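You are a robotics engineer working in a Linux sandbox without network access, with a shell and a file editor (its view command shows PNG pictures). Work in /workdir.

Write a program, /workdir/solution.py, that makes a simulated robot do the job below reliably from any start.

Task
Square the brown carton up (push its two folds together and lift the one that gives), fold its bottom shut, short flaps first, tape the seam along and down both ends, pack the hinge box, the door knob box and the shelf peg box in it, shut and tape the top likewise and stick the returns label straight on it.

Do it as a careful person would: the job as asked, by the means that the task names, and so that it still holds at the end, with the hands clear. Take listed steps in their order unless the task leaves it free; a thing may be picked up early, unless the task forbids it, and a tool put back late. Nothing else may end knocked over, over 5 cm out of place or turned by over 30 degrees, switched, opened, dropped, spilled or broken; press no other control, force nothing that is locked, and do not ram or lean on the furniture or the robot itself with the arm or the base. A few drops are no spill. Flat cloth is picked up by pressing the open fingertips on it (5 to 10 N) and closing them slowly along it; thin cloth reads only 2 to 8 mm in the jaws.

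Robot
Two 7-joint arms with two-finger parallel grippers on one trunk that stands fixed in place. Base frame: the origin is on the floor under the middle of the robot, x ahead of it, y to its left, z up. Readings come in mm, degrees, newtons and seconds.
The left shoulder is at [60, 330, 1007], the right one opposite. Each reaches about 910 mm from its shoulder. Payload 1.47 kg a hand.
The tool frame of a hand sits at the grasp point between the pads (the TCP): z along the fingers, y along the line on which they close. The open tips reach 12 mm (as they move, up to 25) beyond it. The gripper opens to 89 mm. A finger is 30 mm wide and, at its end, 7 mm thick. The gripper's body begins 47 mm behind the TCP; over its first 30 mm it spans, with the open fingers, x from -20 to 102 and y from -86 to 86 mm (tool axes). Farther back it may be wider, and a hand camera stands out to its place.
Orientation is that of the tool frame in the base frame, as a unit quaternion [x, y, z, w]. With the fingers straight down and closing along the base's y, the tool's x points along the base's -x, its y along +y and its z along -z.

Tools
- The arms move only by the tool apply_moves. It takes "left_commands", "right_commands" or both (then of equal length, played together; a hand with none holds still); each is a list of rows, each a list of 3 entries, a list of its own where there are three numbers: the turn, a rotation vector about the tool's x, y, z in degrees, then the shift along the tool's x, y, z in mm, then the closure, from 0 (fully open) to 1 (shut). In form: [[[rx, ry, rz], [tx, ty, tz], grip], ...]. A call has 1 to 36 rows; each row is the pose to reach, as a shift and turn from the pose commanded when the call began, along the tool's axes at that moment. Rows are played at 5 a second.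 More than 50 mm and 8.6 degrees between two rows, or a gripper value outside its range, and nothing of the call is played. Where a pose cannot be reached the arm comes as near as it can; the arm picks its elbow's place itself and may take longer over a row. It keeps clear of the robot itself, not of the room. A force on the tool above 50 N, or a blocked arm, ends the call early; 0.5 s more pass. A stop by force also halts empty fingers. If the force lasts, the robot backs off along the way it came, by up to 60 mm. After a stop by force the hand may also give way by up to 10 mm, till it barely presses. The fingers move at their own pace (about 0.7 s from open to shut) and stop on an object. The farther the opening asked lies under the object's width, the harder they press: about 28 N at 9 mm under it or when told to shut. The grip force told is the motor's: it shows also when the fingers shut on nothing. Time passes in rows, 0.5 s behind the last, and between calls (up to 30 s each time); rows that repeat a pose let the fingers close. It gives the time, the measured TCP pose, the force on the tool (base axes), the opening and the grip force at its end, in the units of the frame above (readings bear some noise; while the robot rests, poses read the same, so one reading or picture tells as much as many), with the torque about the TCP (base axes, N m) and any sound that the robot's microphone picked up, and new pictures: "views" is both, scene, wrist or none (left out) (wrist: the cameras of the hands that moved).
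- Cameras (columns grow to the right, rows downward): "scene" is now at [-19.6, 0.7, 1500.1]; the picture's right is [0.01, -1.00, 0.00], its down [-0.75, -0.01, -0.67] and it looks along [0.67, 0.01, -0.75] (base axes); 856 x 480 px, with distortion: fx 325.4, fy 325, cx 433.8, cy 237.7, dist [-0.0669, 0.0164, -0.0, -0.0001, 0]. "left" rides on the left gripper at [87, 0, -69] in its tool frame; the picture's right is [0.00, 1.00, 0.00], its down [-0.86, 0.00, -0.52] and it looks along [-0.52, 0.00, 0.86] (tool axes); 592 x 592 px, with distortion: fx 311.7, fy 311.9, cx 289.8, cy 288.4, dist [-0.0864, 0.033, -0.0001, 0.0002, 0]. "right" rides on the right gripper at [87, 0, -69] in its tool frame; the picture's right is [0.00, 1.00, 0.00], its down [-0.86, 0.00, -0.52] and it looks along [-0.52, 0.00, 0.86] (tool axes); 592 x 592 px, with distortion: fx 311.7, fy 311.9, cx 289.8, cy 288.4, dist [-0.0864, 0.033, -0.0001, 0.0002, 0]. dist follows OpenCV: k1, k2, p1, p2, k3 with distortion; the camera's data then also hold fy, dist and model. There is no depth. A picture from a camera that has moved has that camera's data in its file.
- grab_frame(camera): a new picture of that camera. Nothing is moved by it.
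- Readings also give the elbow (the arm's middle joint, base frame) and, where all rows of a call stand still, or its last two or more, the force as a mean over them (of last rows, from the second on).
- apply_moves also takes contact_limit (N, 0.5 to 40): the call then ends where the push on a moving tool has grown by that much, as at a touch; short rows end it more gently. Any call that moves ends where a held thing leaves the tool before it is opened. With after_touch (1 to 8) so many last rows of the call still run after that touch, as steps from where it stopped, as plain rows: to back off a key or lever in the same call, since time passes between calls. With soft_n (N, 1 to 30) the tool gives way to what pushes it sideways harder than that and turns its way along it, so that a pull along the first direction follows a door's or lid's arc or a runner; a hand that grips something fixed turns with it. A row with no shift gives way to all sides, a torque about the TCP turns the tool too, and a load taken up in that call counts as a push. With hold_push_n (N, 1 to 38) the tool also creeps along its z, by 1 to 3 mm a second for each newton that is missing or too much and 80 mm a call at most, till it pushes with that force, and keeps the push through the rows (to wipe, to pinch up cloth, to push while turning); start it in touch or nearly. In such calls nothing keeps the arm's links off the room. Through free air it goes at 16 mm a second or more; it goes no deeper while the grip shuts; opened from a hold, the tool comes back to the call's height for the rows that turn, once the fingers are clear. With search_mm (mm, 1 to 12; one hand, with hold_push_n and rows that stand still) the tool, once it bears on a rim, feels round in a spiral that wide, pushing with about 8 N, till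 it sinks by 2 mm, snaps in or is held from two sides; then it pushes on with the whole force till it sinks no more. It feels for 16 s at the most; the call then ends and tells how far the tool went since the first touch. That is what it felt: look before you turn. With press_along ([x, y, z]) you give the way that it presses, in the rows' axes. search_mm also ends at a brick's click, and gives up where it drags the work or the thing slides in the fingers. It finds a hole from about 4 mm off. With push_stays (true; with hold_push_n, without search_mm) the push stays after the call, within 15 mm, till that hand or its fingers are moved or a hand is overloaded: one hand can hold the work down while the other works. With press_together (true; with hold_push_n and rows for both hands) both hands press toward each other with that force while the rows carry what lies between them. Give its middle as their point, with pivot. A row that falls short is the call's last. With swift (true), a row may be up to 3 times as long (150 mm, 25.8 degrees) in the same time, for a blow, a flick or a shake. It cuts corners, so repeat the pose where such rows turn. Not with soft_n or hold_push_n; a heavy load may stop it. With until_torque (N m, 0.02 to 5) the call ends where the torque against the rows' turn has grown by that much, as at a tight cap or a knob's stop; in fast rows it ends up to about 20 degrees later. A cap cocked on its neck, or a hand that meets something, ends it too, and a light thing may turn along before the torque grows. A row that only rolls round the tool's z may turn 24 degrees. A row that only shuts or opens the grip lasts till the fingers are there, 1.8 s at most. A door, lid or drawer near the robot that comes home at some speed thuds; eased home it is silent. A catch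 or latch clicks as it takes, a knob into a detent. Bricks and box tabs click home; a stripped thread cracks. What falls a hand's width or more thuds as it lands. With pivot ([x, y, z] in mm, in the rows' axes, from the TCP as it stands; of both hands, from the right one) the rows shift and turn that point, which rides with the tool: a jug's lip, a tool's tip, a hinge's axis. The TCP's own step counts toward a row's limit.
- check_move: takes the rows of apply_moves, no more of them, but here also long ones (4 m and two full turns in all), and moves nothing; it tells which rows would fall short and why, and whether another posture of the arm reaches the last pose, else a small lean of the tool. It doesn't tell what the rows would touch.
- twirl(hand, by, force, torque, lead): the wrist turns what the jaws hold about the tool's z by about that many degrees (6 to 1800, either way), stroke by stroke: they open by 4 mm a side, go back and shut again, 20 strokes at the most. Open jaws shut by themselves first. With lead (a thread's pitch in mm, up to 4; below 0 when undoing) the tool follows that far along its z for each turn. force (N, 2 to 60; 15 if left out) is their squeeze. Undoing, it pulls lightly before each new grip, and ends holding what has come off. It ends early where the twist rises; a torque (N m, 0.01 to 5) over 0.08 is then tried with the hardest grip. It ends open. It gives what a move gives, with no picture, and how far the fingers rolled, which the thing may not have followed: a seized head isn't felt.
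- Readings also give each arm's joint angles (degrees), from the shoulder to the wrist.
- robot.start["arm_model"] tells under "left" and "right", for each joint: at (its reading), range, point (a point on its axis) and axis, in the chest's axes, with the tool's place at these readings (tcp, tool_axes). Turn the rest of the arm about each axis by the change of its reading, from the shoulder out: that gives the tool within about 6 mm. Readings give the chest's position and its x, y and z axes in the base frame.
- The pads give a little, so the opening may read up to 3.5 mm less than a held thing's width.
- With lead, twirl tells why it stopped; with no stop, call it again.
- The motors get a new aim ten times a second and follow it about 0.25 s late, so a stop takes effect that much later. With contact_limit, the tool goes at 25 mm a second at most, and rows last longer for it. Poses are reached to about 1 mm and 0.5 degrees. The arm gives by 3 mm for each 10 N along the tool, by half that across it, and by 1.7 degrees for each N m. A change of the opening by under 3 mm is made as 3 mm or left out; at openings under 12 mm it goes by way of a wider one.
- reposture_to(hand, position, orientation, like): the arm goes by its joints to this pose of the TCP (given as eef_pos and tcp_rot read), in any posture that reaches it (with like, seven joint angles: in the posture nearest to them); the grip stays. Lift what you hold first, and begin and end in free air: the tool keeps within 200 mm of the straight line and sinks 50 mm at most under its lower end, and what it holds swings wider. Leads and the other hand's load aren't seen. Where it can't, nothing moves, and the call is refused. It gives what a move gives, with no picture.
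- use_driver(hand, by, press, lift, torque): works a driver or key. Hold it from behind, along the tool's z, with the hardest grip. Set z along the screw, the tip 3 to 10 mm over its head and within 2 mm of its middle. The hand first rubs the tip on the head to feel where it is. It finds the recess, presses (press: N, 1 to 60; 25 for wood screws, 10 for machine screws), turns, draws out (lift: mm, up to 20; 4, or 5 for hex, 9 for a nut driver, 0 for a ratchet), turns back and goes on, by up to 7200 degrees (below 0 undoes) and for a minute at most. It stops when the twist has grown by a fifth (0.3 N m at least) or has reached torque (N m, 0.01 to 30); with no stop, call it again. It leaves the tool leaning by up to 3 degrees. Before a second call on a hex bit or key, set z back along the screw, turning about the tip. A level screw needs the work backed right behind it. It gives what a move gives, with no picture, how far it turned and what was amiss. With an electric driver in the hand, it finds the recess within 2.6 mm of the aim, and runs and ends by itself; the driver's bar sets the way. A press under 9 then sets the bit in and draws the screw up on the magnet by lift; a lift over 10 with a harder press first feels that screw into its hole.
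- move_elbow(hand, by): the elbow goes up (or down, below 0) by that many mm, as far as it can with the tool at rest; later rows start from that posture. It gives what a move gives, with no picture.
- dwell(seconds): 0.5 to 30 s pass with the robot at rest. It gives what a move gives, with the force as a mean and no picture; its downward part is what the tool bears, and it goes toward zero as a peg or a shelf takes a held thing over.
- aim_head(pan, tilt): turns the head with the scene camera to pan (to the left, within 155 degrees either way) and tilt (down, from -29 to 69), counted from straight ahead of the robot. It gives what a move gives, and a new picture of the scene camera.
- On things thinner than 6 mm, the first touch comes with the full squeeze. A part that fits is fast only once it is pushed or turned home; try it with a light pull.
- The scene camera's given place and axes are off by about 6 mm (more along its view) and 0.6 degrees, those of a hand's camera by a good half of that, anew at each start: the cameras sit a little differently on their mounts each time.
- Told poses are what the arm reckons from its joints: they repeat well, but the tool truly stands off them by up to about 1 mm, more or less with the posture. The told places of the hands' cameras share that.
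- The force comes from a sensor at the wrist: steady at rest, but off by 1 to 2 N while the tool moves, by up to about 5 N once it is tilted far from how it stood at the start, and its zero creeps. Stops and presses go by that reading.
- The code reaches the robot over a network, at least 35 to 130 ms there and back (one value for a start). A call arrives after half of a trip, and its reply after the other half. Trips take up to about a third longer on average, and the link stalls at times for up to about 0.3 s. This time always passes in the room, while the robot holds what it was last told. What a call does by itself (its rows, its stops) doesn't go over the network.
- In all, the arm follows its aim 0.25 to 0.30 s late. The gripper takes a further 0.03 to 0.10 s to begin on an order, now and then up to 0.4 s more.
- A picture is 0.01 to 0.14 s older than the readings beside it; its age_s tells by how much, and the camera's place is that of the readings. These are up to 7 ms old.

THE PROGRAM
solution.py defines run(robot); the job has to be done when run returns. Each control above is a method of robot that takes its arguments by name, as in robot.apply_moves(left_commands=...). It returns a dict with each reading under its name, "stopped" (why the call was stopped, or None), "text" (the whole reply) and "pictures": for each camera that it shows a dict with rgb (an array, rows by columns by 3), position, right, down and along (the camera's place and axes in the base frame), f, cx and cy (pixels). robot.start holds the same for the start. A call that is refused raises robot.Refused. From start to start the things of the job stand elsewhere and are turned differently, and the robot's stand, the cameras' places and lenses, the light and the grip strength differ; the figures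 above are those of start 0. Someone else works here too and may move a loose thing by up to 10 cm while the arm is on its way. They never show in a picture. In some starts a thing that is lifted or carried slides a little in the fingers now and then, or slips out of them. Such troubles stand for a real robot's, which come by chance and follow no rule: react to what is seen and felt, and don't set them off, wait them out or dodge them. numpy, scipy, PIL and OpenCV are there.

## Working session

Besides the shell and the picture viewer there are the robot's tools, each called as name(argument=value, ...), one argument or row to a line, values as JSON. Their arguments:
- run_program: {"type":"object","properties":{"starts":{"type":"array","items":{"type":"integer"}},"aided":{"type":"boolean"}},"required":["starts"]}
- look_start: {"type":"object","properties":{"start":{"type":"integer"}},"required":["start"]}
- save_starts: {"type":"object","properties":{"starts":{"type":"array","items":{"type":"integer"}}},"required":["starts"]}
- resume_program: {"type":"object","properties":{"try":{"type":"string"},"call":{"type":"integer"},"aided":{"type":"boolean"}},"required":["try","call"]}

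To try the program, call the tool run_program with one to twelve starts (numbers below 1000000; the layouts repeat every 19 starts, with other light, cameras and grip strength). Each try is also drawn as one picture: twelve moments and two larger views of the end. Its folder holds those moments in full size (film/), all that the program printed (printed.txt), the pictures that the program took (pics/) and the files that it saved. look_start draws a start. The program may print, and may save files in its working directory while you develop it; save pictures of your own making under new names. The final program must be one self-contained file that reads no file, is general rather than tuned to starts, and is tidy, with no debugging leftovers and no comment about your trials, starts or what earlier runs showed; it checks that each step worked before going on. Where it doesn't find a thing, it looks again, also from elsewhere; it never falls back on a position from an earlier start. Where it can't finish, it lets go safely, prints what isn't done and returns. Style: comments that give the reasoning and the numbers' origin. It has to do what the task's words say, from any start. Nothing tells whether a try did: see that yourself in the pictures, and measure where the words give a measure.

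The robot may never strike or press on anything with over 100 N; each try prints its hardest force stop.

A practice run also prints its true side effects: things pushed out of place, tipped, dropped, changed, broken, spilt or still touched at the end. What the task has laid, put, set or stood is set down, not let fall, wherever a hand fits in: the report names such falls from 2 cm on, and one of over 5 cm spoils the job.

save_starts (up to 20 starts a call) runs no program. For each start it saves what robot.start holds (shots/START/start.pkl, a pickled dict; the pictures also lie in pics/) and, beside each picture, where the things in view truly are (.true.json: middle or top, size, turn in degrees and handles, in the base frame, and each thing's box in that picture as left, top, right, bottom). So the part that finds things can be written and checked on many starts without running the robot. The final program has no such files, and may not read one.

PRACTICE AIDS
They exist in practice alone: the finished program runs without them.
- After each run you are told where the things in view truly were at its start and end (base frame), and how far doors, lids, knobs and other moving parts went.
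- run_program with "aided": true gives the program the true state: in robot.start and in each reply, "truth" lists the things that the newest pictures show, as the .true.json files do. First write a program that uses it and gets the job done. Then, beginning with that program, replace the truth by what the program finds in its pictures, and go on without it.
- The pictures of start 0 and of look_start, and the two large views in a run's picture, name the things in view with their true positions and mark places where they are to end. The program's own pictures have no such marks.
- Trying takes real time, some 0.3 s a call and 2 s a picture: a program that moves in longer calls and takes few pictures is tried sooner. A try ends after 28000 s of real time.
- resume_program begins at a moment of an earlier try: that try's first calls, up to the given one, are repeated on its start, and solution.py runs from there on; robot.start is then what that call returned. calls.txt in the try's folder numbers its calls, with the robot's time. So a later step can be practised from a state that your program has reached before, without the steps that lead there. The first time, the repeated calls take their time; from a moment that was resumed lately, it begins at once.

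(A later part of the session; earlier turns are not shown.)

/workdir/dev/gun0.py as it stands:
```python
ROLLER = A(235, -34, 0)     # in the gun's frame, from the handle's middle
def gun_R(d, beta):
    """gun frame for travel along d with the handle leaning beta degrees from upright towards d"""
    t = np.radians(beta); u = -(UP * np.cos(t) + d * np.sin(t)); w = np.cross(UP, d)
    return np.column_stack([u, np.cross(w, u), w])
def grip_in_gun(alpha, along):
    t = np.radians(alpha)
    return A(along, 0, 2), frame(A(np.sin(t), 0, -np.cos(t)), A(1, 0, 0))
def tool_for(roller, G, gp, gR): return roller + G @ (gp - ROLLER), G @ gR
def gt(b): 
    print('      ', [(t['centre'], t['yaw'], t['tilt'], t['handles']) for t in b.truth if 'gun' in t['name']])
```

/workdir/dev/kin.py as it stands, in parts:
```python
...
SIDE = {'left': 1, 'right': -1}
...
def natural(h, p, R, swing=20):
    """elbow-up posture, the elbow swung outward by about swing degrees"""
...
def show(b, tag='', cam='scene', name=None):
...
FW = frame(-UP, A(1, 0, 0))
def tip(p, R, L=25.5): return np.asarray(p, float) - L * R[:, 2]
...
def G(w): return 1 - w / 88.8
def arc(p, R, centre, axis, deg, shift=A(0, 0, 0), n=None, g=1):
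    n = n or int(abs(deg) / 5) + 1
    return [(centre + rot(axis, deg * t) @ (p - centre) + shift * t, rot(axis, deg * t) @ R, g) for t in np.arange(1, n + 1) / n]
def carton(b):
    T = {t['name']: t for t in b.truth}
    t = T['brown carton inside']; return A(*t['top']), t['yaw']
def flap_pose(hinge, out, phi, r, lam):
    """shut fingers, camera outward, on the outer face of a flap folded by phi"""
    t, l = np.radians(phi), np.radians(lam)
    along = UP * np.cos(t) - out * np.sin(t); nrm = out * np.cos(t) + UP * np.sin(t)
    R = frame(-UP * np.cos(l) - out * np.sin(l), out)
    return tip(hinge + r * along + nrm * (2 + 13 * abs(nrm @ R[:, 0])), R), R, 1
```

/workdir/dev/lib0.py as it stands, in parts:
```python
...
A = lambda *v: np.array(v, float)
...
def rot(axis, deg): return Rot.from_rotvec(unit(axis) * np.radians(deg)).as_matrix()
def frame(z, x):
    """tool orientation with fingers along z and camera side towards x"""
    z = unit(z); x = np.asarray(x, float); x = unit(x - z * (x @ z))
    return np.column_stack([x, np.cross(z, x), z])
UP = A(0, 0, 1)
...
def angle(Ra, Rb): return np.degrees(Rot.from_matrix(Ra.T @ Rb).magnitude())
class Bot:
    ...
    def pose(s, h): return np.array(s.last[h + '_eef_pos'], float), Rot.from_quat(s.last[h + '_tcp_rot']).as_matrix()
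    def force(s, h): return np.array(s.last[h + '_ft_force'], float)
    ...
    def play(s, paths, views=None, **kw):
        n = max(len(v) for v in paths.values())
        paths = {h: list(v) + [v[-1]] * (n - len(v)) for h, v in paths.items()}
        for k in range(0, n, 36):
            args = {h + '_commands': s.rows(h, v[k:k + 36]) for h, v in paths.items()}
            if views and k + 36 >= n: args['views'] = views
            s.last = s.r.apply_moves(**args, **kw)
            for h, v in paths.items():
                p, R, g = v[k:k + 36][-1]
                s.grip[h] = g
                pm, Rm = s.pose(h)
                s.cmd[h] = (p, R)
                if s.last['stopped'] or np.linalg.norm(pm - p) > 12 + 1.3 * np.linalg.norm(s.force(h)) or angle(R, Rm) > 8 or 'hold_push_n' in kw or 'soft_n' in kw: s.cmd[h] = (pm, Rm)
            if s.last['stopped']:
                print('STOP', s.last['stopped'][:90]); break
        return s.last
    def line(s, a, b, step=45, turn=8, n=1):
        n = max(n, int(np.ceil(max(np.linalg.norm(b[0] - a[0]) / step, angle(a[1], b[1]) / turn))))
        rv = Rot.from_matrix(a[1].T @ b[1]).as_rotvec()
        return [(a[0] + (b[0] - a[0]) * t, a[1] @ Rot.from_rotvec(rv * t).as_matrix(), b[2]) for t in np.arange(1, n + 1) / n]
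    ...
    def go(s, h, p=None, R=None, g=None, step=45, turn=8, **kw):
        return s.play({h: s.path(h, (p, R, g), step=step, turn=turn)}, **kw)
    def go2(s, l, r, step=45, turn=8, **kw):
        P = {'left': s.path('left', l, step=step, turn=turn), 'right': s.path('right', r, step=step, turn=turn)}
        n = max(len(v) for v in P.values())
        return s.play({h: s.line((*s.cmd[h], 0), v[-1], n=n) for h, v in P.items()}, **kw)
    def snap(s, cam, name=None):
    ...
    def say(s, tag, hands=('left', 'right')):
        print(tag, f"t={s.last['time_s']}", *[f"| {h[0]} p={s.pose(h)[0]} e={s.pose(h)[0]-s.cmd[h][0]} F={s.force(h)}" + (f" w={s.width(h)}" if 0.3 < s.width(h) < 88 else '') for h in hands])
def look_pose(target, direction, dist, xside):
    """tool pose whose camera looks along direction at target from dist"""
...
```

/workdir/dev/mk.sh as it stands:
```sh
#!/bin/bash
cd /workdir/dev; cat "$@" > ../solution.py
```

View /workdir/v/a.png

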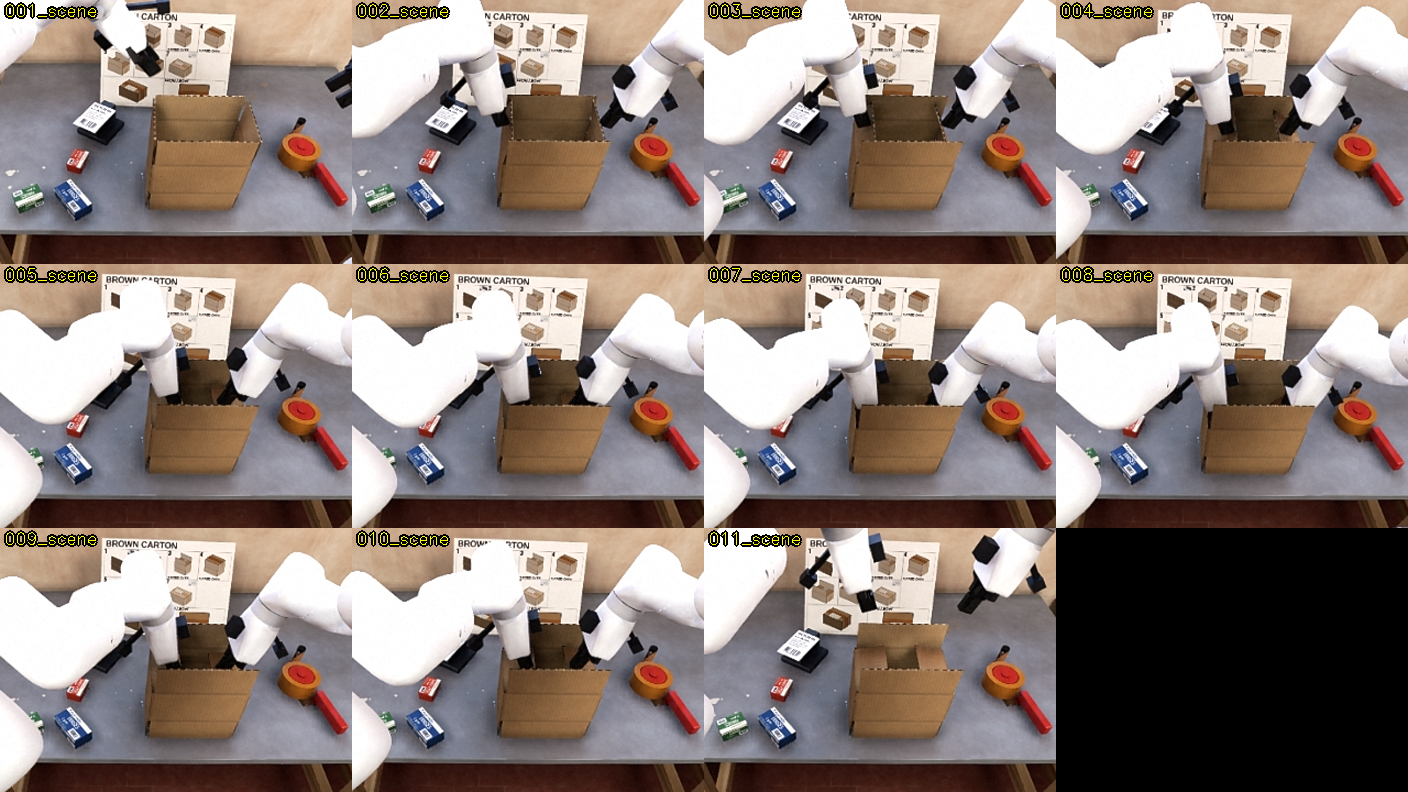

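```bash
cd /workdir/dev; cat e3.py e4.py; tail -3 ../runs/021_start0/calls.txt; python3 -c "
import pickle
p,t=pickle.load(open('../runs/021_start0/011_scene.pkl','rb'))
for x in t:
  if 'gun' in x['name'] or 'tape' in x['name']: print(x)"; grep -h -o '"name": "red tape gun"[^}]*' ../shots/0/pics/*.true.json | head -2; ls ../runs/014_start0; cat ../runs/014_start0/solution.py | tail -22
```

```text
def run(robot):
    b = Bot(robot)
    b.cmd['left'] = (A(629.9, -38.9, 745.1), lean(-7)); b.cmd['right'] = (A(628.9, -408.5, 794.5), lean(8))
    tl = A(629.9, -32.9, 745.1) + 25.5 * lean(-7)[:, 2]
    tr = A(628.9, -421.4, 754.5) + 25.5 * lean(8)[:, 2]
    for th, d, ll, rl, dn in ((20, 10, 7, 8, 0), (30, 8, 7, 10, 1), (40, 6, 10, 15, 3), (50, 4, 18, 20, 5), (60, 3, 28, 25, 8), (75, 1, 38, 30, 10), (90, 0, 45, 35, 12), (105, 0, 58, 35, 12)):
        t = np.radians(th)
        RL, RR = lean(-ll), lean(rl)
        b.go2((tip(tl + A(0, -d, 7 * np.sin(np.radians(ll))), RL), RL), (tip(tr + A(0, d + 150 * (1 - np.cos(t)), 150 * np.sin(t) - 5.2) - dn * A(0, -np.cos(t), np.sin(t)), RR), RR), step=4, turn=3)
        b.say(f'th {th}'); show(b)
    for k in range(3):
        b.go('right', b.cmd['right'][0] + A(0, -35, 0), step=8); b.say('rel'); show(b)
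    robot.dwell(seconds=10); show(b)
def run(robot):
    b = Bot(robot)
    d = A(-1, 0, 0); p2 = b.cmd['right'][0] + A(-20, 130, 10)
    b.go('left', g=1)
    RL = frame(A(0, -0.75, -0.66), UP)
    b.repost('left', A(560, 0, 1000), frame(A(0, -0.5, -0.86), A(1, 0, 0)))
    b.go('left', A(640, -150, 900), RL); print(b.q('left')); b.go('left', A(640, -200, 790)); b.go('left', A(640, -200, 740), step=4, contact_limit=5); b.go('left', b.cmd['left'][0] - A(0, 0, 4)); b.say('hold')
    b.go('right', p2)
    b.go('right', p2 - A(0, 0, 40), step=3, contact_limit=3); b.say('touch', ['right'])
    b.go('right', b.cmd['right'][0] - A(0, 0, 4)); b.say('press', ['right']); print(b.moment('right').round(2).tolist()); b.snap('left')
    for k in range(5):
        b.go('right', b.cmd['right'][0] + d * (10 if k < 2 else 40), step=5); b.say('run', ['right']); print(b.moment('right').round(2).tolist()); b.snap('left'); gt(b)
    b.snap('scene')
98 136.9 s grab_frame
99 138.5 s apply_moves
100 138.6 s grab_frame
001_right.pkl
001_right.png
002_right.pkl
002_right.png
003_right.pkl
003_right.png
calls.txt
film
film.png
log.txt
pics
printed.txt
solution.py
def run(robot):
    b = Bot(robot)
    b.go2((A(450, 250, 1050),), (A(500, -450, 1000),))
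    G = rot(UP, 10); H = A(573, -589, 749)
    gp, gR = grip_in_gun(47, 35)
    p, R = H + G @ gp, G @ gR
    b.repost('right', p + A(0, 0, 150), R); print(b.q('right'))
    b.go('right', p + A(0, 0, 20), g=.4); b.go('right', p - A(0, 0, 6), step=2, contact_limit=2); b.say('at', ['right']); print(b.moment('right').round(2).tolist())
    b.go('right', g=1); b.go('right'); b.say('grip', ['right']); b.snap('right')
    gp = G.T @ (b.pose('right')[0] - H); print(gp)
    b.go('right', p + A(0, 0, 50), step=8); b.last = robot.dwell(seconds=1); b.say('lift', ['right']); print(b.moment('right').round(2).tolist()); b.snap('right'); gt(b)
    b.go('right', p + A(0, 0, 250), step=20)
    d = A(-1, 0, 0)
    G2 = gun_R(d, 30)
    p2, R2 = tool_for(A(760, -460, 760), G2, gp, gR); print(p2, natural('right', p2, R2))
    b.go('right', p2 + A(0, 0, 60), R2, step=20, turn=5); b.go('right', p2); b.last = robot.dwell(seconds=1); b.say('up', ['right']); print(b.q('right'), b.moment('right').round(2).tolist()); b.snap('right'); gt(b); print(G2 @ -ROLLER + A(760, -460, 760))
    p, R = look_pose(A(690, -460, 760), A(0, -1, -0.6), 330, UP)
    b.repost('left', p, R); b.snap('left')
    b.go('right', p2 - A(0, 0, 40), step=3, contact_limit=3); b.say('touch', ['right'])
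    b.go('right', b.cmd['right'][0] - A(0, 0, 4)); b.say('press', ['right']); print(b.moment('right').round(2).tolist()); b.snap('left')
    for k in range(5):
        b.go('right', b.cmd['right'][0] + d * (10 if k < 2 else 40), step=5); b.say('run', ['right']); print(b.moment('right').round(2).tolist()); b.snap('left'); gt(b)
```

```bash
cd /workdir/dev; cat > e9.py <<'E'
def hold_pose(hinge, out, phi, r, w, lam, camx):
    """open fingers across the seam; the outer finger on the flap"""
    t = np.radians(phi); e = np.cross(UP, out)
    along = UP * np.cos(t) - out * np.sin(t); nrm = out * np.cos(t) + UP * np.sin(t)
    R = frame(-UP * np.cos(np.radians(lam)) + A(1, 0, 0) * np.sin(np.radians(lam)), camx)
    return tip(hinge + r * along + 2 * nrm - out * (w / 2) + UP * 15 * np.sin(np.radians(lam)), R), R, G(w)
def run(robot):
    b = Bot(robot)
    c = A(588, -199, 0)
    R = frame(A(0, -.3, -1), A(0, -1, 0))
    b.go2((A(665, -150, 1050), R, G(40)), (A(500, -480, 1080), FW, 1))
    b.go('left', A(665, -165, 968), step=20); b.go('left', g=1); b.go('left'); b.say('pinch')
    goal = A(590, -180, 0)
    b.play({'left': arc(*b.cmd['left'], c, UP, 90, goal - c)}); show(b)
    b.go('left', g=G(34)); b.go('left', b.cmd['left'][0] + A(0, 0, 50)); show(b)
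    c, yaw = carton(b); print(c, yaw)
    oL, oR = A(0, 1, 0), A(0, -1, 0)
    L = lambda a: hold_pose(A(c[0] - 75, c[1] + 77, 897), oL, a, 57, 34, 15, A(-1, 0, 0))
    Rr = lambda a: flap_pose(A(c[0] + 5, c[1] - 77, 897), oR, a, 52, 35)
    print(natural('left', *L(0)[:2]))
    b.repost('left', L(-8)[0] + A(0, 0, 80), L(-8)[1])
    b.go('right', Rr(-20)[0] + A(0, 0, 60), Rr(-20)[1]); print(b.q('left'), b.q('right'))
    b.go2(L(-8), Rr(-12), step=15); show(b)
    cur = (-8, -12)
    for nxt in ((0, 0), (15, 15), (40, 45), (45, 90), (70, 94), (90, 94), (97, 94)):
        s = np.linspace(cur, nxt, 7)[1:]; cur = nxt
        b.play({'left': [L(a) for a in s[:, 0]], 'right': [Rr(a) for a in s[:, 1]]}); b.say(f'{nxt}'); show(b)
    b.go('right', b.cmd['right'][0] + A(0, -60, 100)); b.go('left', b.cmd['left'][0] - A(0, 0, 4)); b.say('held'); show(b)
    b.go('right', A(560, -480, 1000), FW)
    Gm = rot(UP, 10); H = A(573, -589, 749)
    gp, gR = grip_in_gun(47, 35)
    p, R = H + Gm @ gp, Gm @ gR
    b.go('right', p + A(0, 0, 150), R); print(b.q('right'))
    b.go('right', p + A(0, 0, 20), g=.4); b.go('right', p - A(0, 0, 6), step=2, contact_limit=2); b.say('at', ['right'])
    b.go('right', g=1); b.go('right'); b.say('grip', ['right'])
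    gp = Gm.T @ (b.pose('right')[0] - H); print(gp)
    b.go('right', p + A(0, 0, 50), step=8); b.go('right', p + A(0, 0, 280), step=25)
    p2, R2 = tool_for(A(c[0] + 112 + 12 + 25, -400, 900), gun_R(A(-1, 0, 0), 10), gp, gR)
    b.go('right', p2, R2, step=20, turn=5); b.say('up'); print(b.q('right')); show(b); gt(b); b.snap('right'); b.snap('left')
E
./mk.sh lib0.py kin.py gun0.py e9.py
```

```text
(no output)
```

resume_program(
  try="021_start0",
  call=100,
  aided=true,
)

```text
start 0: the program crashed; ended at 172 s after 24 calls; force stops 1, the hardest at 53 N; side effects: returns front bottom is still touched; picture: runs/022_start0/film.png
truly, at the start (base frame, mm): brown carton middle [629.0, -155.0, 722.0], turned -90.0 degrees; hinge box middle [530.0, 106.0, 738.0], turned -142.0 degrees; brown carton inside top [584.0, -155.0, 798.0], turned -90.0 degrees; door knob box middle [532.0, 223.0, 739.0], turned 119.0 degrees; shelf peg box middle [667.0, 103.0, 735.0], turned 161.0 degrees; returns label middle [791.0, 58.0, 795.0], turned -121.0 degrees; brown carton back bottom flap middle [539.0, -305.0, 731.0], turned to 0.0 degrees (shut 90.0, open 0.0); brown carton front bottom flap middle [540.0, -155.0, 722.0], turned to 0.0 degrees (shut 90.0, open 0.0); brown carton left bottom flap middle [544.0, -120.0, 728.0], turned to 0.0 degrees (shut 90.0, open 0.0); brown carton back wall middle [628.0, -305.0, 731.0], turned to 178.0 degrees (shut 90.0, open 0.0); brown carton left wall middle [629.0, -120.0, 728.0], turned to 2.0 degrees (shut 90.0, open 0.0)
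truly, at the end (base frame, mm): brown carton middle [521.0, -248.0, 847.0], turned -90.0 degrees; hinge box middle [530.0, 106.0, 738.0], turned -142.0 degrees; brown carton inside top [598.0, -248.0, 891.0], turned -90.0 degrees; door knob box middle [532.0, 223.0, 739.0], turned 119.0 degrees; shelf peg box middle [667.0, 103.0, 735.0], turned 161.0 degrees; returns label middle [791.0, 58.0, 795.0], turned -121.0 degrees; brown carton left bottom flap middle [597.0, -174.0, 902.0], turned to 76.8 degrees (shut 90.0, open 0.0); brown carton front bottom flap middle [522.0, -248.0, 936.0], turned to 2.2 degrees (shut 90.0, open 0.0); brown carton back bottom flap middle [675.0, -250.0, 936.0], turned to -0.2 degrees (shut 90.0, open 0.0); brown carton right bottom flap middle [598.0, -324.0, 902.0], turned to 77.2 degrees (shut 90.0, open 0.0); brown carton back wall middle [674.0, -251.0, 847.0], turned to 91.0 degrees (shut 90.0, open 0.0); brown carton left wall middle [598.0, -137.0, 846.0], turned to 89.0 degrees (shut 90.0, open 0.0); brown carton right wall middle [598.0, -361.0, 847.0], turned to 89.0 degrees (shut 90.0, open 0.0); brown carton front top flap middle [521.0, -248.0, 758.0], turned to 0.1 degrees (shut 90.0, open 0.0); brown carton left top flap middle [598.0, -137.0, 762.0], turned to -1.3 degrees (shut 90.0, open 0.0); brown carton right top flap middle [597.0, -361.0, 762.0], turned to 0.5 degrees (shut 90.0, open 0.0)
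truly, parts that move: brown carton back bottom flap turns from 90 (shut) to 0 (open) degrees: 0 at the start, -0.2 to 0 on the way, -0.2 at the end; brown carton front bottom flap turns from 90 (shut) to 0 (open) degrees: 0 at the start, 0 to 4.8 on the way, 2.2 at the end; brown carton left bottom flap turns from 90 (shut) to 0 (open) degrees: 0 at the start, 0 to 142.2 on the way, 76.8 at the end; brown carton back wall turns from 90 (shut) to 0 (open) degrees: 178 at the start, 88 to 178 on the way, 91 at the end; brown carton left wall turns from 90 (shut) to 0 (open) degrees: 2 at the start, 2 to 92 on the way, 89 at the end; brown carton right bottom flap turns from 90 (shut) to 0 (open) degrees: -1.5 at the start, -1.5 to 143.6 on the way, 77.2 at the end; brown carton back top flap turns from 90 (shut) to 0 (open) degrees: 0.3 at the start, 0.3 to 2 on the way, 2 at the end; brown carton left top flap turns from 90 (shut) to 0 (open) degrees: -1.3 at the start, -1.3 to -1.3 on the way, -1.3 at the end
Traceback (most recent call last):
  File "solution.py", line 216, in run
    b.play({'left': [L(a) for a in s[:, 0]], 'right': [Rr(a) for a in s[:, 1]]}); b.say(f'{nxt}'); show(b)
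    ~~~~~~^^^^^^^^^^^^^^^^^^^^^^^^^^^^^^^^^^^^^^^^^^^^^^^^^^^^^^^^^^^^^^^^^^^^^^
  File "solution.py", line 34, in play
    s.last = s.r.apply_moves(**args, **kw)
             ~~~~~~~~~~~~~~~^^^^^^^^^^^^^^
Refused: row 1 steps farther than a row can; nothing moved
```

```bash
cd /workdir/dev; ./L 200; ./M 4 1.1 330,70,650,330
```

```text
runs/022_start0
pinch t=144.0 | l p=[ 611.  -113.7 1066.3] e=[0.1 0.  0.1] F=[-0.4 -0.1  0.3] | r p=[ 564.4 -351.1 1088.8] e=[0.1 0.1 0.1] F=[0.1 0.  0.2]
     [1] C [511, -198, 846] y-90 t90; th=88.2; b:L77 R77 F0 B-0; t:L-1 R0 F1 B0
     [2] C [511, -198, 846] y-90 t90; th=88.2; b:L77 R77 F0 B-0; t:L-1 R0 F1 B0
[ 588. -199.  891.] -90.0
(array([  35.2,   28.2,   19.7,   81. ,  -23.3,   64.5, -119.3]), np.float64(0.01941991919522111))
[  36.2   26.5   19.4   70.7  -21.    75.6 -123.4] [-25.6  15.5  14.2  93.6  30.6  80.8  70.7]
     [3] C [512, -198, 846] y-90 t90; th=88.2; b:L77 R77 F2 B-0; t:R0 F1 B1
(0, 0) t=162.9 | l p=[ 509.8 -134.4  996.2] e=[ 3.4  2.6 13.7] F=[-0.2  6.1 17.2] w=35.7 | r p=[ 592.4 -303.3  970.2] e=[-0.6 -0.   0.3] F=[0.2 0.2 0.2]
     [4] C [512, -202, 846] y-90 t90; th=89.5; b:L77 R77 F3 B-0; t:R0 F1 B1
(15, 15) t=165.1 | l p=[ 510.2 -149.4  996.2] e=[ 3.8  2.4 15.1] F=[-0.5  6.4 18.4] w=35.7 | r p=[ 593.  -287.   971.4] e=[0.  0.2 0.6] F=[0.1 0.3 0.1]
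     [5] C [513, -217, 846] y-90 t90; th=92; b:L77 R77 F2 B-0; t:R0 F0 B1
(40, 45) t=167.8 | l p=[ 512.9 -169.2  995.5] e=[ 6.5  4.9 25. ] F=[ 0.2 12.2 29.7] w=37.2 | r p=[ 593.2 -257.4  958.2] e=[ 0.2 -0.5  0.5] F=[0.2 0.1 0.4]
     [6] C [514, -236, 846] y-90 t90; th=91.7; b:L77 R77 F4 B-0; t:R0 F-0 B1
(45, 90) t=169.8 | l p=[ 513.2 -172.6  995.4] e=[ 6.8  5.3 28.2] F=[ 0.6 11.7 32.7] w=36.9 | r p=[ 592.6 -239.   928.2] e=[-0.4 -0.4  0.9] F=[-0.1  0.3  0.2]
     [7] C [514, -240, 846] y-90 t90; th=90.9; b:L77 R77 F5 B-0; t:R0 F0 B1
STOP stopped in row 6 (left hand): the force on the tool passed its limit at 53 N (the readings
(70, 94) t=171.8 | l p=[ 515.7 -183.9  995.7] e=[0. 0. 0.] F=[0.1 0.3 4.3] w=33.9 | r p=[ 593.4 -239.   925.4] e=[0. 0. 0.] F=[ 0.1  0.2 -0.1]
     [8] C [520, -247, 847] y-91 t90; th=89.4; b:L77 R77 F3 B-0; t:L-1 F0 B2
```

View /workdir/v/a.png

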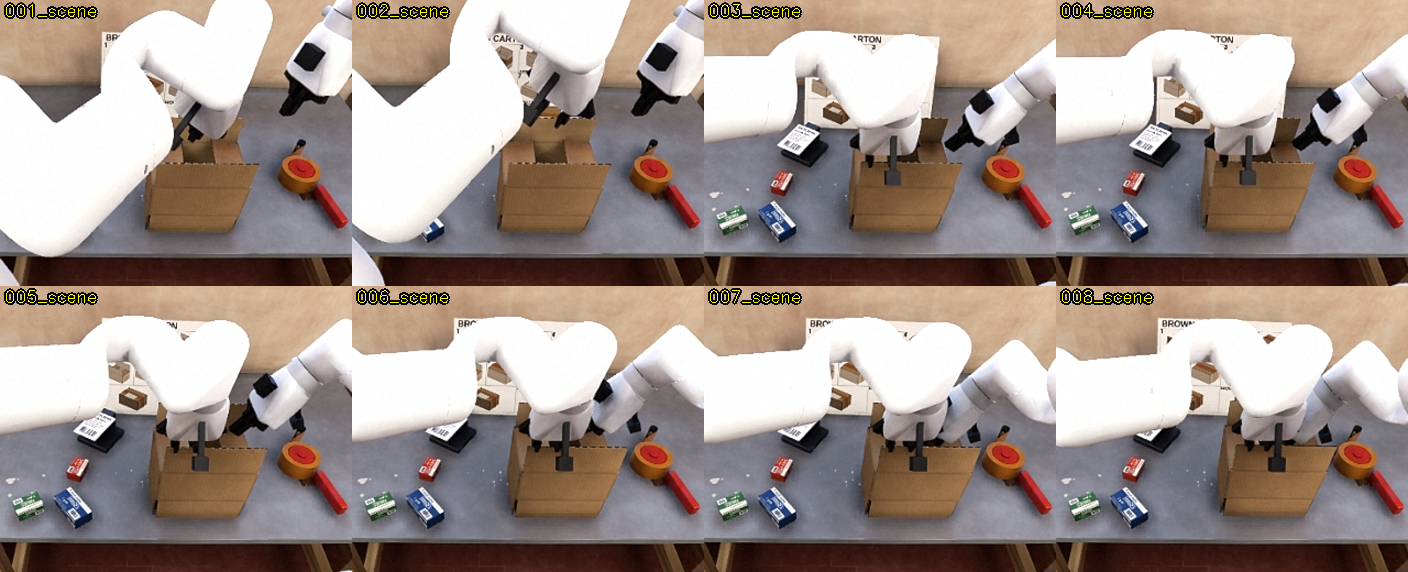

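```bash
cd /workdir/dev; python3 - <<'E'
s=open('lib0.py').read()
s=s.replace("""                if s.last['stopped'] or np.linalg""","""                if not s.last['stopped'] and 'hold_push_n' not in kw and 'soft_n' not in kw and (np.linalg.norm(pm - p) > 12 + 1.3 * np.linalg.norm(s.force(h)) or angle(R, Rm) > 10):
                    print('SHORT', h, pm - p, angle(R, Rm), s.q(h), s.last['text'][:300]); raise SystemExit
                if s.last['stopped'] or np.linalg""")
s=s.replace("""                print('STOP', s.last['stopped'][:90]); break""","""                print('STOP', s.last['stopped'][:90])
                if 'contact_limit' not in kw: raise SystemExit
                break""")
open('lib0.py','w').write(s)
s=open('e9.py').read()
s=s.replace("""    b.go2((A(665, -150, 1050), R, G(40)), (A(500, -480, 1080), FW, 1))
""","""    b.go('right', A(500, -480, 1080), FW, 1); b.repost('left', A(665, -150, 1060), R); b.go('left', g=G(40)); print(b.q('left'))
""")
s=s.replace("b.go('left', b.cmd['left'][0] + A(0, 0, 50)); show(b)","b.go('left', b.cmd['left'][0] + A(0, 0, 90)); show(b)")
s=s.replace("s = np.linspace(cur, nxt, 7)[1:]","s = np.linspace(cur, nxt, 7)[1:]")
open('e9.py','w').write(s)
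E
./mk.sh lib0.py kin.py gun0.py e9.py
```

```text
(no output)
```

resume_program(
  try="021_start0",
  call=100,
  aided=true,
)

```text
start 0: the program crashed; ended at 142 s after 2 calls; force stops 0; side effects: none; picture: runs/023_start0/film.png
truly, at the start (base frame, mm): brown carton middle [629.0, -155.0, 722.0], turned -90.0 degrees; hinge box middle [530.0, 106.0, 738.0], turned -142.0 degrees; brown carton inside top [584.0, -155.0, 798.0], turned -90.0 degrees; door knob box middle [532.0, 223.0, 739.0], turned 119.0 degrees; shelf peg box middle [667.0, 103.0, 735.0], turned 161.0 degrees; returns label middle [791.0, 58.0, 795.0], turned -121.0 degrees; brown carton back bottom flap middle [539.0, -305.0, 731.0], turned to 0.0 degrees (shut 90.0, open 0.0); brown carton front bottom flap middle [540.0, -155.0, 722.0], turned to 0.0 degrees (shut 90.0, open 0.0); brown carton left bottom flap middle [544.0, -120.0, 728.0], turned to 0.0 degrees (shut 90.0, open 0.0); brown carton back wall middle [628.0, -305.0, 731.0], turned to 178.0 degrees (shut 90.0, open 0.0); brown carton left wall middle [629.0, -120.0, 728.0], turned to 2.0 degrees (shut 90.0, open 0.0)
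truly, at the end (base frame, mm): brown carton middle [511.0, -198.0, 846.0], turned -90.0 degrees; hinge box middle [530.0, 106.0, 738.0], turned -142.0 degrees; brown carton inside top [588.0, -199.0, 891.0], turned -90.0 degrees; door knob box middle [532.0, 223.0, 739.0], turned 119.0 degrees; shelf peg box middle [667.0, 103.0, 735.0], turned 161.0 degrees; returns label middle [791.0, 58.0, 795.0], turned -121.0 degrees; brown carton left bottom flap middle [587.0, -126.0, 902.0], turned to 76.8 degrees (shut 90.0, open 0.0); brown carton front bottom flap middle [511.0, -198.0, 935.0], turned to 0.1 degrees (shut 90.0, open 0.0); brown carton back bottom flap middle [665.0, -204.0, 935.0], turned to -0.2 degrees (shut 90.0, open 0.0); brown carton left wall middle [589.0, -89.0, 846.0], turned to 88.2 degrees (shut 90.0, open 0.0); brown carton right bottom flap middle [589.0, -275.0, 902.0], turned to 77.3 degrees (shut 90.0, open 0.0); brown carton back wall middle [665.0, -204.0, 846.0], turned to 91.8 degrees (shut 90.0, open 0.0); brown carton right wall middle [587.0, -313.0, 846.0], turned to 88.2 degrees (shut 90.0, open 0.0); brown carton left top flap middle [589.0, -88.0, 762.0], turned to -1.3 degrees (shut 90.0, open 0.0); brown carton front top flap middle [512.0, -198.0, 758.0], turned to 1.4 degrees (shut 90.0, open 0.0); brown carton back top flap middle [664.0, -204.0, 758.0], turned to 0.5 degrees (shut 90.0, open 0.0)
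truly, parts that move: brown carton back bottom flap turns from 90 (shut) to 0 (open) degrees: 0 at the start, -0.2 to 0 on the way, -0.2 at the end; brown carton front bottom flap turns from 90 (shut) to 0 (open) degrees: 0 at the start, 0 to 0.1 on the way, 0.1 at the end; brown carton left bottom flap turns from 90 (shut) to 0 (open) degrees: 0 at the start, 0 to 76.8 on the way, 76.8 at the end; brown carton back wall turns from 90 (shut) to 0 (open) degrees: 178 at the start, 91.8 to 178 on the way, 91.8 at the end; brown carton left wall turns from 90 (shut) to 0 (open) degrees: 2 at the start, 2 to 88.2 on the way, 88.2 at the end; brown carton right bottom flap turns from 90 (shut) to 0 (open) degrees: 77.3 at the start, 77.3 to 77.3 on the way, 77.3 at the end; brown carton right wall turns from 90 (shut) to 0 (open) degrees: 88.2 at the start, 88.2 to 88.2 on the way, 88.2 at the end; brown carton right top flap turns from 90 (shut) to 0 (open) degrees: 0.5 at the start, 0.5 to 0.5 on the way, 0.5 at the end
Traceback (most recent call last):
  File "solution.py", line 204, in run
    b.go('right', A(500, -480, 1080), FW, 1); b.repost('left', A(665, -150, 1060), R); b.go('left', g=G(40)); print(b.q('left'))
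                                              ~~~~~~~~^^^^^^^^^^^^^^^^^^^^^^^^^^^^^^^
  File "solution.py", line 134, in _repost
    s.last = s.r.reposture_to(hand=h, position=[float(v) for v in p], orientation=Rot.from_matrix(R).as_quat().tolist(), like=[float(v) for v in like])
             ~~~~~~~~~~~~~~~~^^^^^^^^^^^^^^^^^^^^^^^^^^^^^^^^^^^^^^^^^^^^^^^^^^^^^^^^^^^^^^^^^^^^^^^^^^^^^^^^^^^^^^^^^^^^^^^^^^^^^^^^^^^^^^^^^^^^^^^^^^
Refused: it found no way there; nothing moved
```

```bash
cd /workdir/dev; ./L 200; ./M 4 1.1 330,70,650,330
```

```text
runs/023_start0
IK residual left 64.68725985227093
REFUSED it found no way there; nothing movedls: cannot access '0*_scene.png': No such file or directory
```

View /workdir/v/a.png

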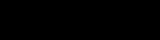

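```bash
cd /workdir/dev; cat > lay.py <<'E'
import json,glob,numpy as np,cv2
def things(s):
    T={}
    for f in sorted(glob.glob(f'/workdir/shots/{s}/pics/*.true.json')):
        d=json.load(open(f)); d=d if isinstance(d,list) else d.get('things',d)
        for t in d: T.setdefault(t['name'],t)
    return T
if __name__=='__main__':
  ims=[]
  k=0.29
  for s in range(19):
    T=things(s); im=np.full((230,380,3),255,np.uint8)
    P=lambda x,y:(int(150-y*k),int(230-(x-330)*k))
    def box(c,l,w,yaw,col,off=0):
        a=np.radians(yaw);u=np.array([np.cos(a),np.sin(a)]);v=np.array([-u[1],u[0]]);c=np.array(c[:2])+off*u
        cv2.polylines(im,[np.array([P(*(c+i*u*l/2+j*v*w/2)) for i,j in((1,1),(1,-1),(-1,-1),(-1,1))])],True,col,1)
    for y in range(-700,501,100): cv2.line(im,P(330,y),P(1100,y),(235,235,235) if y else (190,190,190))
    for x in range(400,1101,100): cv2.line(im,P(x,600),P(x,-800),(235,235,235) if x!=600 else (190,190,190))
    o=[]
    for n,col in(('hinge box',(255,0,0)),('door knob box',(0,160,0)),('shelf peg box',(0,0,255)),('returns label',(0,0,0)),('carton leaflet',(150,150,150)),('label feeder',(0,0,0))):
        if n in T: t=T[n]; box(t['centre'],*t['size'][:2],t['yaw'],col)
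    t=T['brown carton']; box(t['centre'],370,251,t['yaw'],(0,120,180),75); o.append(f"C{t['centre'][:2]} {t['yaw']}")
    if 'red tape gun' in T:
        t=T['red tape gun']; box(t['centre'],320,110,t['yaw'],(200,0,200)); o.append(f"G{t['centre'][:2]} {t['yaw']}")
        cv2.line(im,P(t['centre'][0]-207,500),P(t['centre'][0]-207,-800),(0,200,200))
    t=T.get('returns label'); o.append(t and f"L{t['centre'][:2]} {t['yaw']}")
    print(s,*o)
    cv2.putText(im,str(s),(4,18),0,.6,(0,0,0),2); cv2.rectangle(im,(0,0),(379,229),(0,0,0)); ims.append(im)
  ims.append(ims[0]*0+255)
  cv2.imwrite('/workdir/v/lay.png',np.vstack([np.hstack(ims[i:i+4]) for i in range(0,20,4)]))
E
python3 lay.py
```

```text
0 C[629.0, -155.0] -90.0 L[791.0, 58.0] -121.0
1 C[684.0, -223.0] -96.0 L[699.0, 101.0] -105.0
2 C[592.0, -164.0] -93.0 L[761.0, 106.0] -86.0
3 C[660.0, -213.0] -90.0 L[840.0, 49.0] -86.0
4 C[638.0, 4.0] -79.0 G[612.0, -456.0] 10.0 L[703.0, 215.0] -92.0
5 C[662.0, -134.0] -88.0 L[827.0, 38.0] -114.0
6 C[578.0, -105.0] -90.0 L[703.0, 130.0] -90.0
7 C[620.0, -138.0] -66.0 L[748.0, 106.0] -95.0
8 C[691.0, -185.0] -97.0 L[713.0, 9.0] -69.0Traceback (most recent call last):
  File "/workdir/dev/lay.py", line 22, in <module>
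    t=T['brown carton']; box(t['centre'],370,251,t['yaw'],(0,120,180),75); o.append(f"C{t['centre'][:2]} {t['yaw']}")
      ~^^^^^^^^^^^^^^^^
KeyError: 'brown carton'
```

View /workdir/v/lay.png

```text
The path /workdir/v/lay.png does not exist. Please provide a valid path.
```

```bash
cd /workdir/dev; ls ../shots | tr '\n' ' '; python3 -c "
from lay import *
for s in range(19): print(s,[n.replace('brown carton','C') for n in things(s) if 'flap' not in n and 'wall' not in n])"
```

```text
0 1 10 11 12 13 14 15 16 17 18 2 3 4 5 6 7 8 9 0 ['C', 'hinge box', 'C inside', 'door knob box', 'shelf peg box', 'returns label']
1 ['C', 'hinge box', 'C inside', 'door knob box', 'shelf peg box', 'returns label', 'label feeder']
2 ['C', 'hinge box', 'C inside', 'door knob box', 'shelf peg box', 'returns label']
3 ['C', 'hinge box', 'C inside', 'door knob box', 'shelf peg box', 'returns label']
4 ['C', 'hinge box', 'C inside', 'door knob box', 'shelf peg box', 'returns label', 'label feeder', 'red tape gun']
5 ['C', 'hinge box', 'C inside', 'door knob box', 'shelf peg box', 'returns label']
6 ['C', 'hinge box', 'C inside', 'door knob box', 'shelf peg box', 'returns label', 'label feeder']
7 ['C', 'hinge box', 'C inside', 'door knob box', 'shelf peg box', 'returns label']
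8 ['C', 'hinge box', 'C inside', 'door knob box', 'shelf peg box', 'returns label']
9 ['hinge box', 'C inside', 'door knob box', 'shelf peg box', 'returns label', 'scaled cartridge', 'new cartridge', 'red tape gun']
10 ['C', 'hinge box', 'C inside', 'door knob box', 'shelf peg box', 'returns label']
11 ['C', 'hinge box', 'C inside', 'door knob box', 'shelf peg box', 'returns label']
12 ['C', 'hinge box', 'C inside', 'door knob box', 'shelf peg box', 'returns label']
13 ['C', 'hinge box', 'C inside', 'door knob box', 'shelf peg box', 'returns label', 'label feeder', 'red tape gun']
14 ['C', 'hinge box', 'C inside', 'door knob box', 'shelf peg box', 'returns label', 'label feeder', 'red tape gun']
15 ['C', 'hinge box', 'C inside', 'door knob box', 'shelf peg box', 'returns label', 'label feeder']
16 ['C', 'hinge box', 'C inside', 'door knob box', 'shelf peg box', 'returns label']
17 ['C', 'hinge box', 'C inside', 'door knob box', 'shelf peg box', 'returns label', 'label feeder']
18 ['C', 'hinge box', 'C inside', 'door knob box', 'shelf peg box', 'returns label', 'label feeder', 'red tape gun']
```

```bash
cd /workdir/dev; python3 -c "
import cv2,scipy,pickle;print(cv2.__version__,scipy.__version__,hasattr(cv2,'SIFT_create'))
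for s in range(19):
  d=pickle.load(open(f'../shots/{s}/start.pkl','rb')); print(s,d['left_eef_pos'],d['left_joint angles'],d['right_eef_pos'],d['right_joint angles'],d['head pan, tilt'])
"; nproc; free -g | head -2
cat > s1.py <<'E'
def run(robot):
    b = Bot(robot)
    def view(h, yaw, dx=0, dy=0, tilt=0):
        cam = A(600 + dx, (150 if h == 'left' else -380) + dy, 1190)
        Q = rot(UP, yaw)
        return look_pose(cam, Q @ rot([0, 1, 0], -tilt) @ -UP, 0, Q @ A(1, 0, 0))
    for h in SIDE:
        b.go(h, A(b.cmd[h][0][0], b.cmd[h][0][1], max(1080, b.cmd[h][0][2])))
    for h in SIDE: b.repost(h, *view(h, 0)); print(b.q(h))
    for k, a in enumerate(((0,), (50, -40, 50, 8), (-50, -40, -50, 8))):
        if k: b.go2(view('left', *a), view('right', *a)); print(b.q('left'), b.q('right'))
        b.snap('left', f'L{k}'); b.snap('right', f'R{k}')
    b.go2((A(380, 520, 1100), FW), (A(380, -620, 1100), FW)); print(b.q('left'), b.q('right'))
    robot.aim_head(pan=-12, tilt=50); b.snap('scene', 'S')
E
./mk.sh lib0.py kin.py s1.py
```

```text
4.12.0 1.16.1 True
0 [446.8, 120.2, 1004.5] [40.7, -7.0, -11.6, 118.3, -1.5, 68.7, -150.3] [404.5, -225.4, 1047.6] [77.4, -37.2, -45.3, 125.1, -25.6, 83.4, -138.4] [0.5, 48.3]
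1 [433.5, 162.6, 1021.9] [39.6, -13.6, -13.9, 121.7, -3.5, 71.6, -152.8] [387.5, -253.4, 1065.6] [74.1, -42.6, -42.0, 125.5, -27.0, 88.9, -139.0] [-8.8, 49.9]
2 [441.3, 137.9, 1050.5] [49.3, -10.9, -20.5, 114.0, -3.8, 76.3, -150.0] [434.2, -159.8, 1005.8] [83.1, -21.4, -51.5, 123.2, -17.6, 71.4, -140.6] [5.6, 49.3]
3 [453.1, 94.6, 994.1] [26.1, -3.1, 4.7, 116.0, 0.3, 67.1, -149.3] [410.8, -212.7, 1064.9] [79.5, -34.1, -45.7, 120.6, -23.7, 85.2, -138.7] [-0.7, 45.6]
4 [456.6, 276.4, 1024.9] [69.0, -26.4, -51.3, 122.1, -21.0, 76.1, -153.9] [515.5, -131.0, 955.8] [1.4, 6.3, 23.0, 111.8, -2.7, 62.4, -154.4] [10.4, 50.5]
5 [437.7, 150.7, 1007.8] [39.7, -11.5, -13.2, 122.1, -2.8, 69.1, -152.2] [499.7, -264.3, 1016.5] [72.3, -13.0, -58.6, 115.5, -11.7, 71.8, -162.0] [3.1, 46.6]
6 [468.3, 257.4, 960.9] [86.3, -29.9, -67.0, 127.2, -29.6, 68.3, -145.8] [437.6, -151.4, 1042.9] [83.2, -20.0, -49.8, 116.7, -15.5, 76.9, -141.2] [4.4, 51.0]
7 [427.4, 175.6, 1057.6] [39.3, -16.2, -14.3, 118.1, -3.9, 77.6, -153.6] [467.5, -185.8, 992.3] [102.5, -32.5, -69.9, 119.8, -31.3, 74.8, -134.9] [-9.0, 51.5]
8 [385.4, 69.0, 1063.3] [39.9, -12.1, -1.1, 113.9, -0.2, 78.1, -141.1] [394.1, -243.2, 1065.4] [75.2, -40.3, -42.8, 124.3, -26.2, 87.7, -138.9] [-0.7, 49.1]
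9 [450.8, 667.5, 995.4] [-37.5, 8.0, -3.5, 102.6, 0.5, 69.5, 138.8] [560.3, -220.8, 967.1] [-56.7, 38.3, 86.9, 104.7, -39.6, 76.7, -139.9] [1.4, 46.3]
10 [462.2, 24.3, 1035.8] [25.0, 5.2, 12.9, 99.6, -1.2, 75.3, -141.8] [424.0, -324.0, 1046.9] [-64.5, -39.0, 48.5, 124.1, 28.2, 84.9, 153.9] [-28.4, 50.9]
11 [387.4, 53.9, 1065.1] [40.8, -9.9, -0.6, 111.5, -0.1, 78.5, -139.9] [409.2, -343.1, 1044.5] [-60.9, -38.8, 43.5, 127.2, 25.8, 83.6, 152.6] [-11.8, 50.9]
12 [439.4, 229.7, 1006.6] [76.9, -29.0, -52.0, 126.1, -23.6, 74.1, -144.7] [424.0, -186.5, 1060.5] [82.4, -28.6, -48.1, 118.2, -21.1, 82.4, -139.0] [-0.5, 49.3]
13 [526.9, 140.7, 970.9] [10.5, 6.5, 12.1, 108.7, -1.5, 64.9, -156.8] [489.3, -284.7, 1010.8] [73.6, -19.3, -60.0, 118.6, -17.5, 72.1, -159.3] [-15.6, 55.5]
14 [564.3, 218.6, 969.8] [124.6, -38.1, -94.2, 103.3, -39.1, 77.0, -140.2] [497.9, -297.4, 981.1] [84.2, -23.5, -71.2, 120.4, -23.9, 69.4, -156.6] [-8.2, 51.9]
15 [443.5, 131.0, 1023.5] [48.2, -9.4, -19.3, 117.1, -3.2, 71.9, -149.9] [468.0, -246.7, 1010.2] [90.8, -34.6, -64.3, 120.1, -31.3, 78.5, -142.1] [-5.7, 50.0]
16 [452.6, 96.1, 992.4] [30.6, -3.3, 0.1, 116.4, 0.0, 66.9, -149.1] [413.3, -295.6, 1057.2] [61.3, -35.4, -41.6, 124.4, -22.7, 84.1, -152.1] [-0.8, 47.9]
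17 [460.9, 170.6, 973.6] [45.2, -8.1, -22.4, 124.0, -3.4, 63.4, -155.6] [434.0, -160.6, 1008.0] [83.0, -21.6, -51.3, 122.9, -17.6, 71.9, -140.6] [3.9, 51.4]
18 [504.4, 94.9, 961.2] [4.2, 7.3, 24.8, 109.8, -3.4, 63.7, -149.5] [482.8, -289.5, 1017.5] [71.4, -21.1, -57.6, 118.9, -18.4, 73.6, -159.0] [3.4, 51.8]
2
               total        used        free      shared  buff/cache   available
Mem:               3           0           3           0           0           3
```

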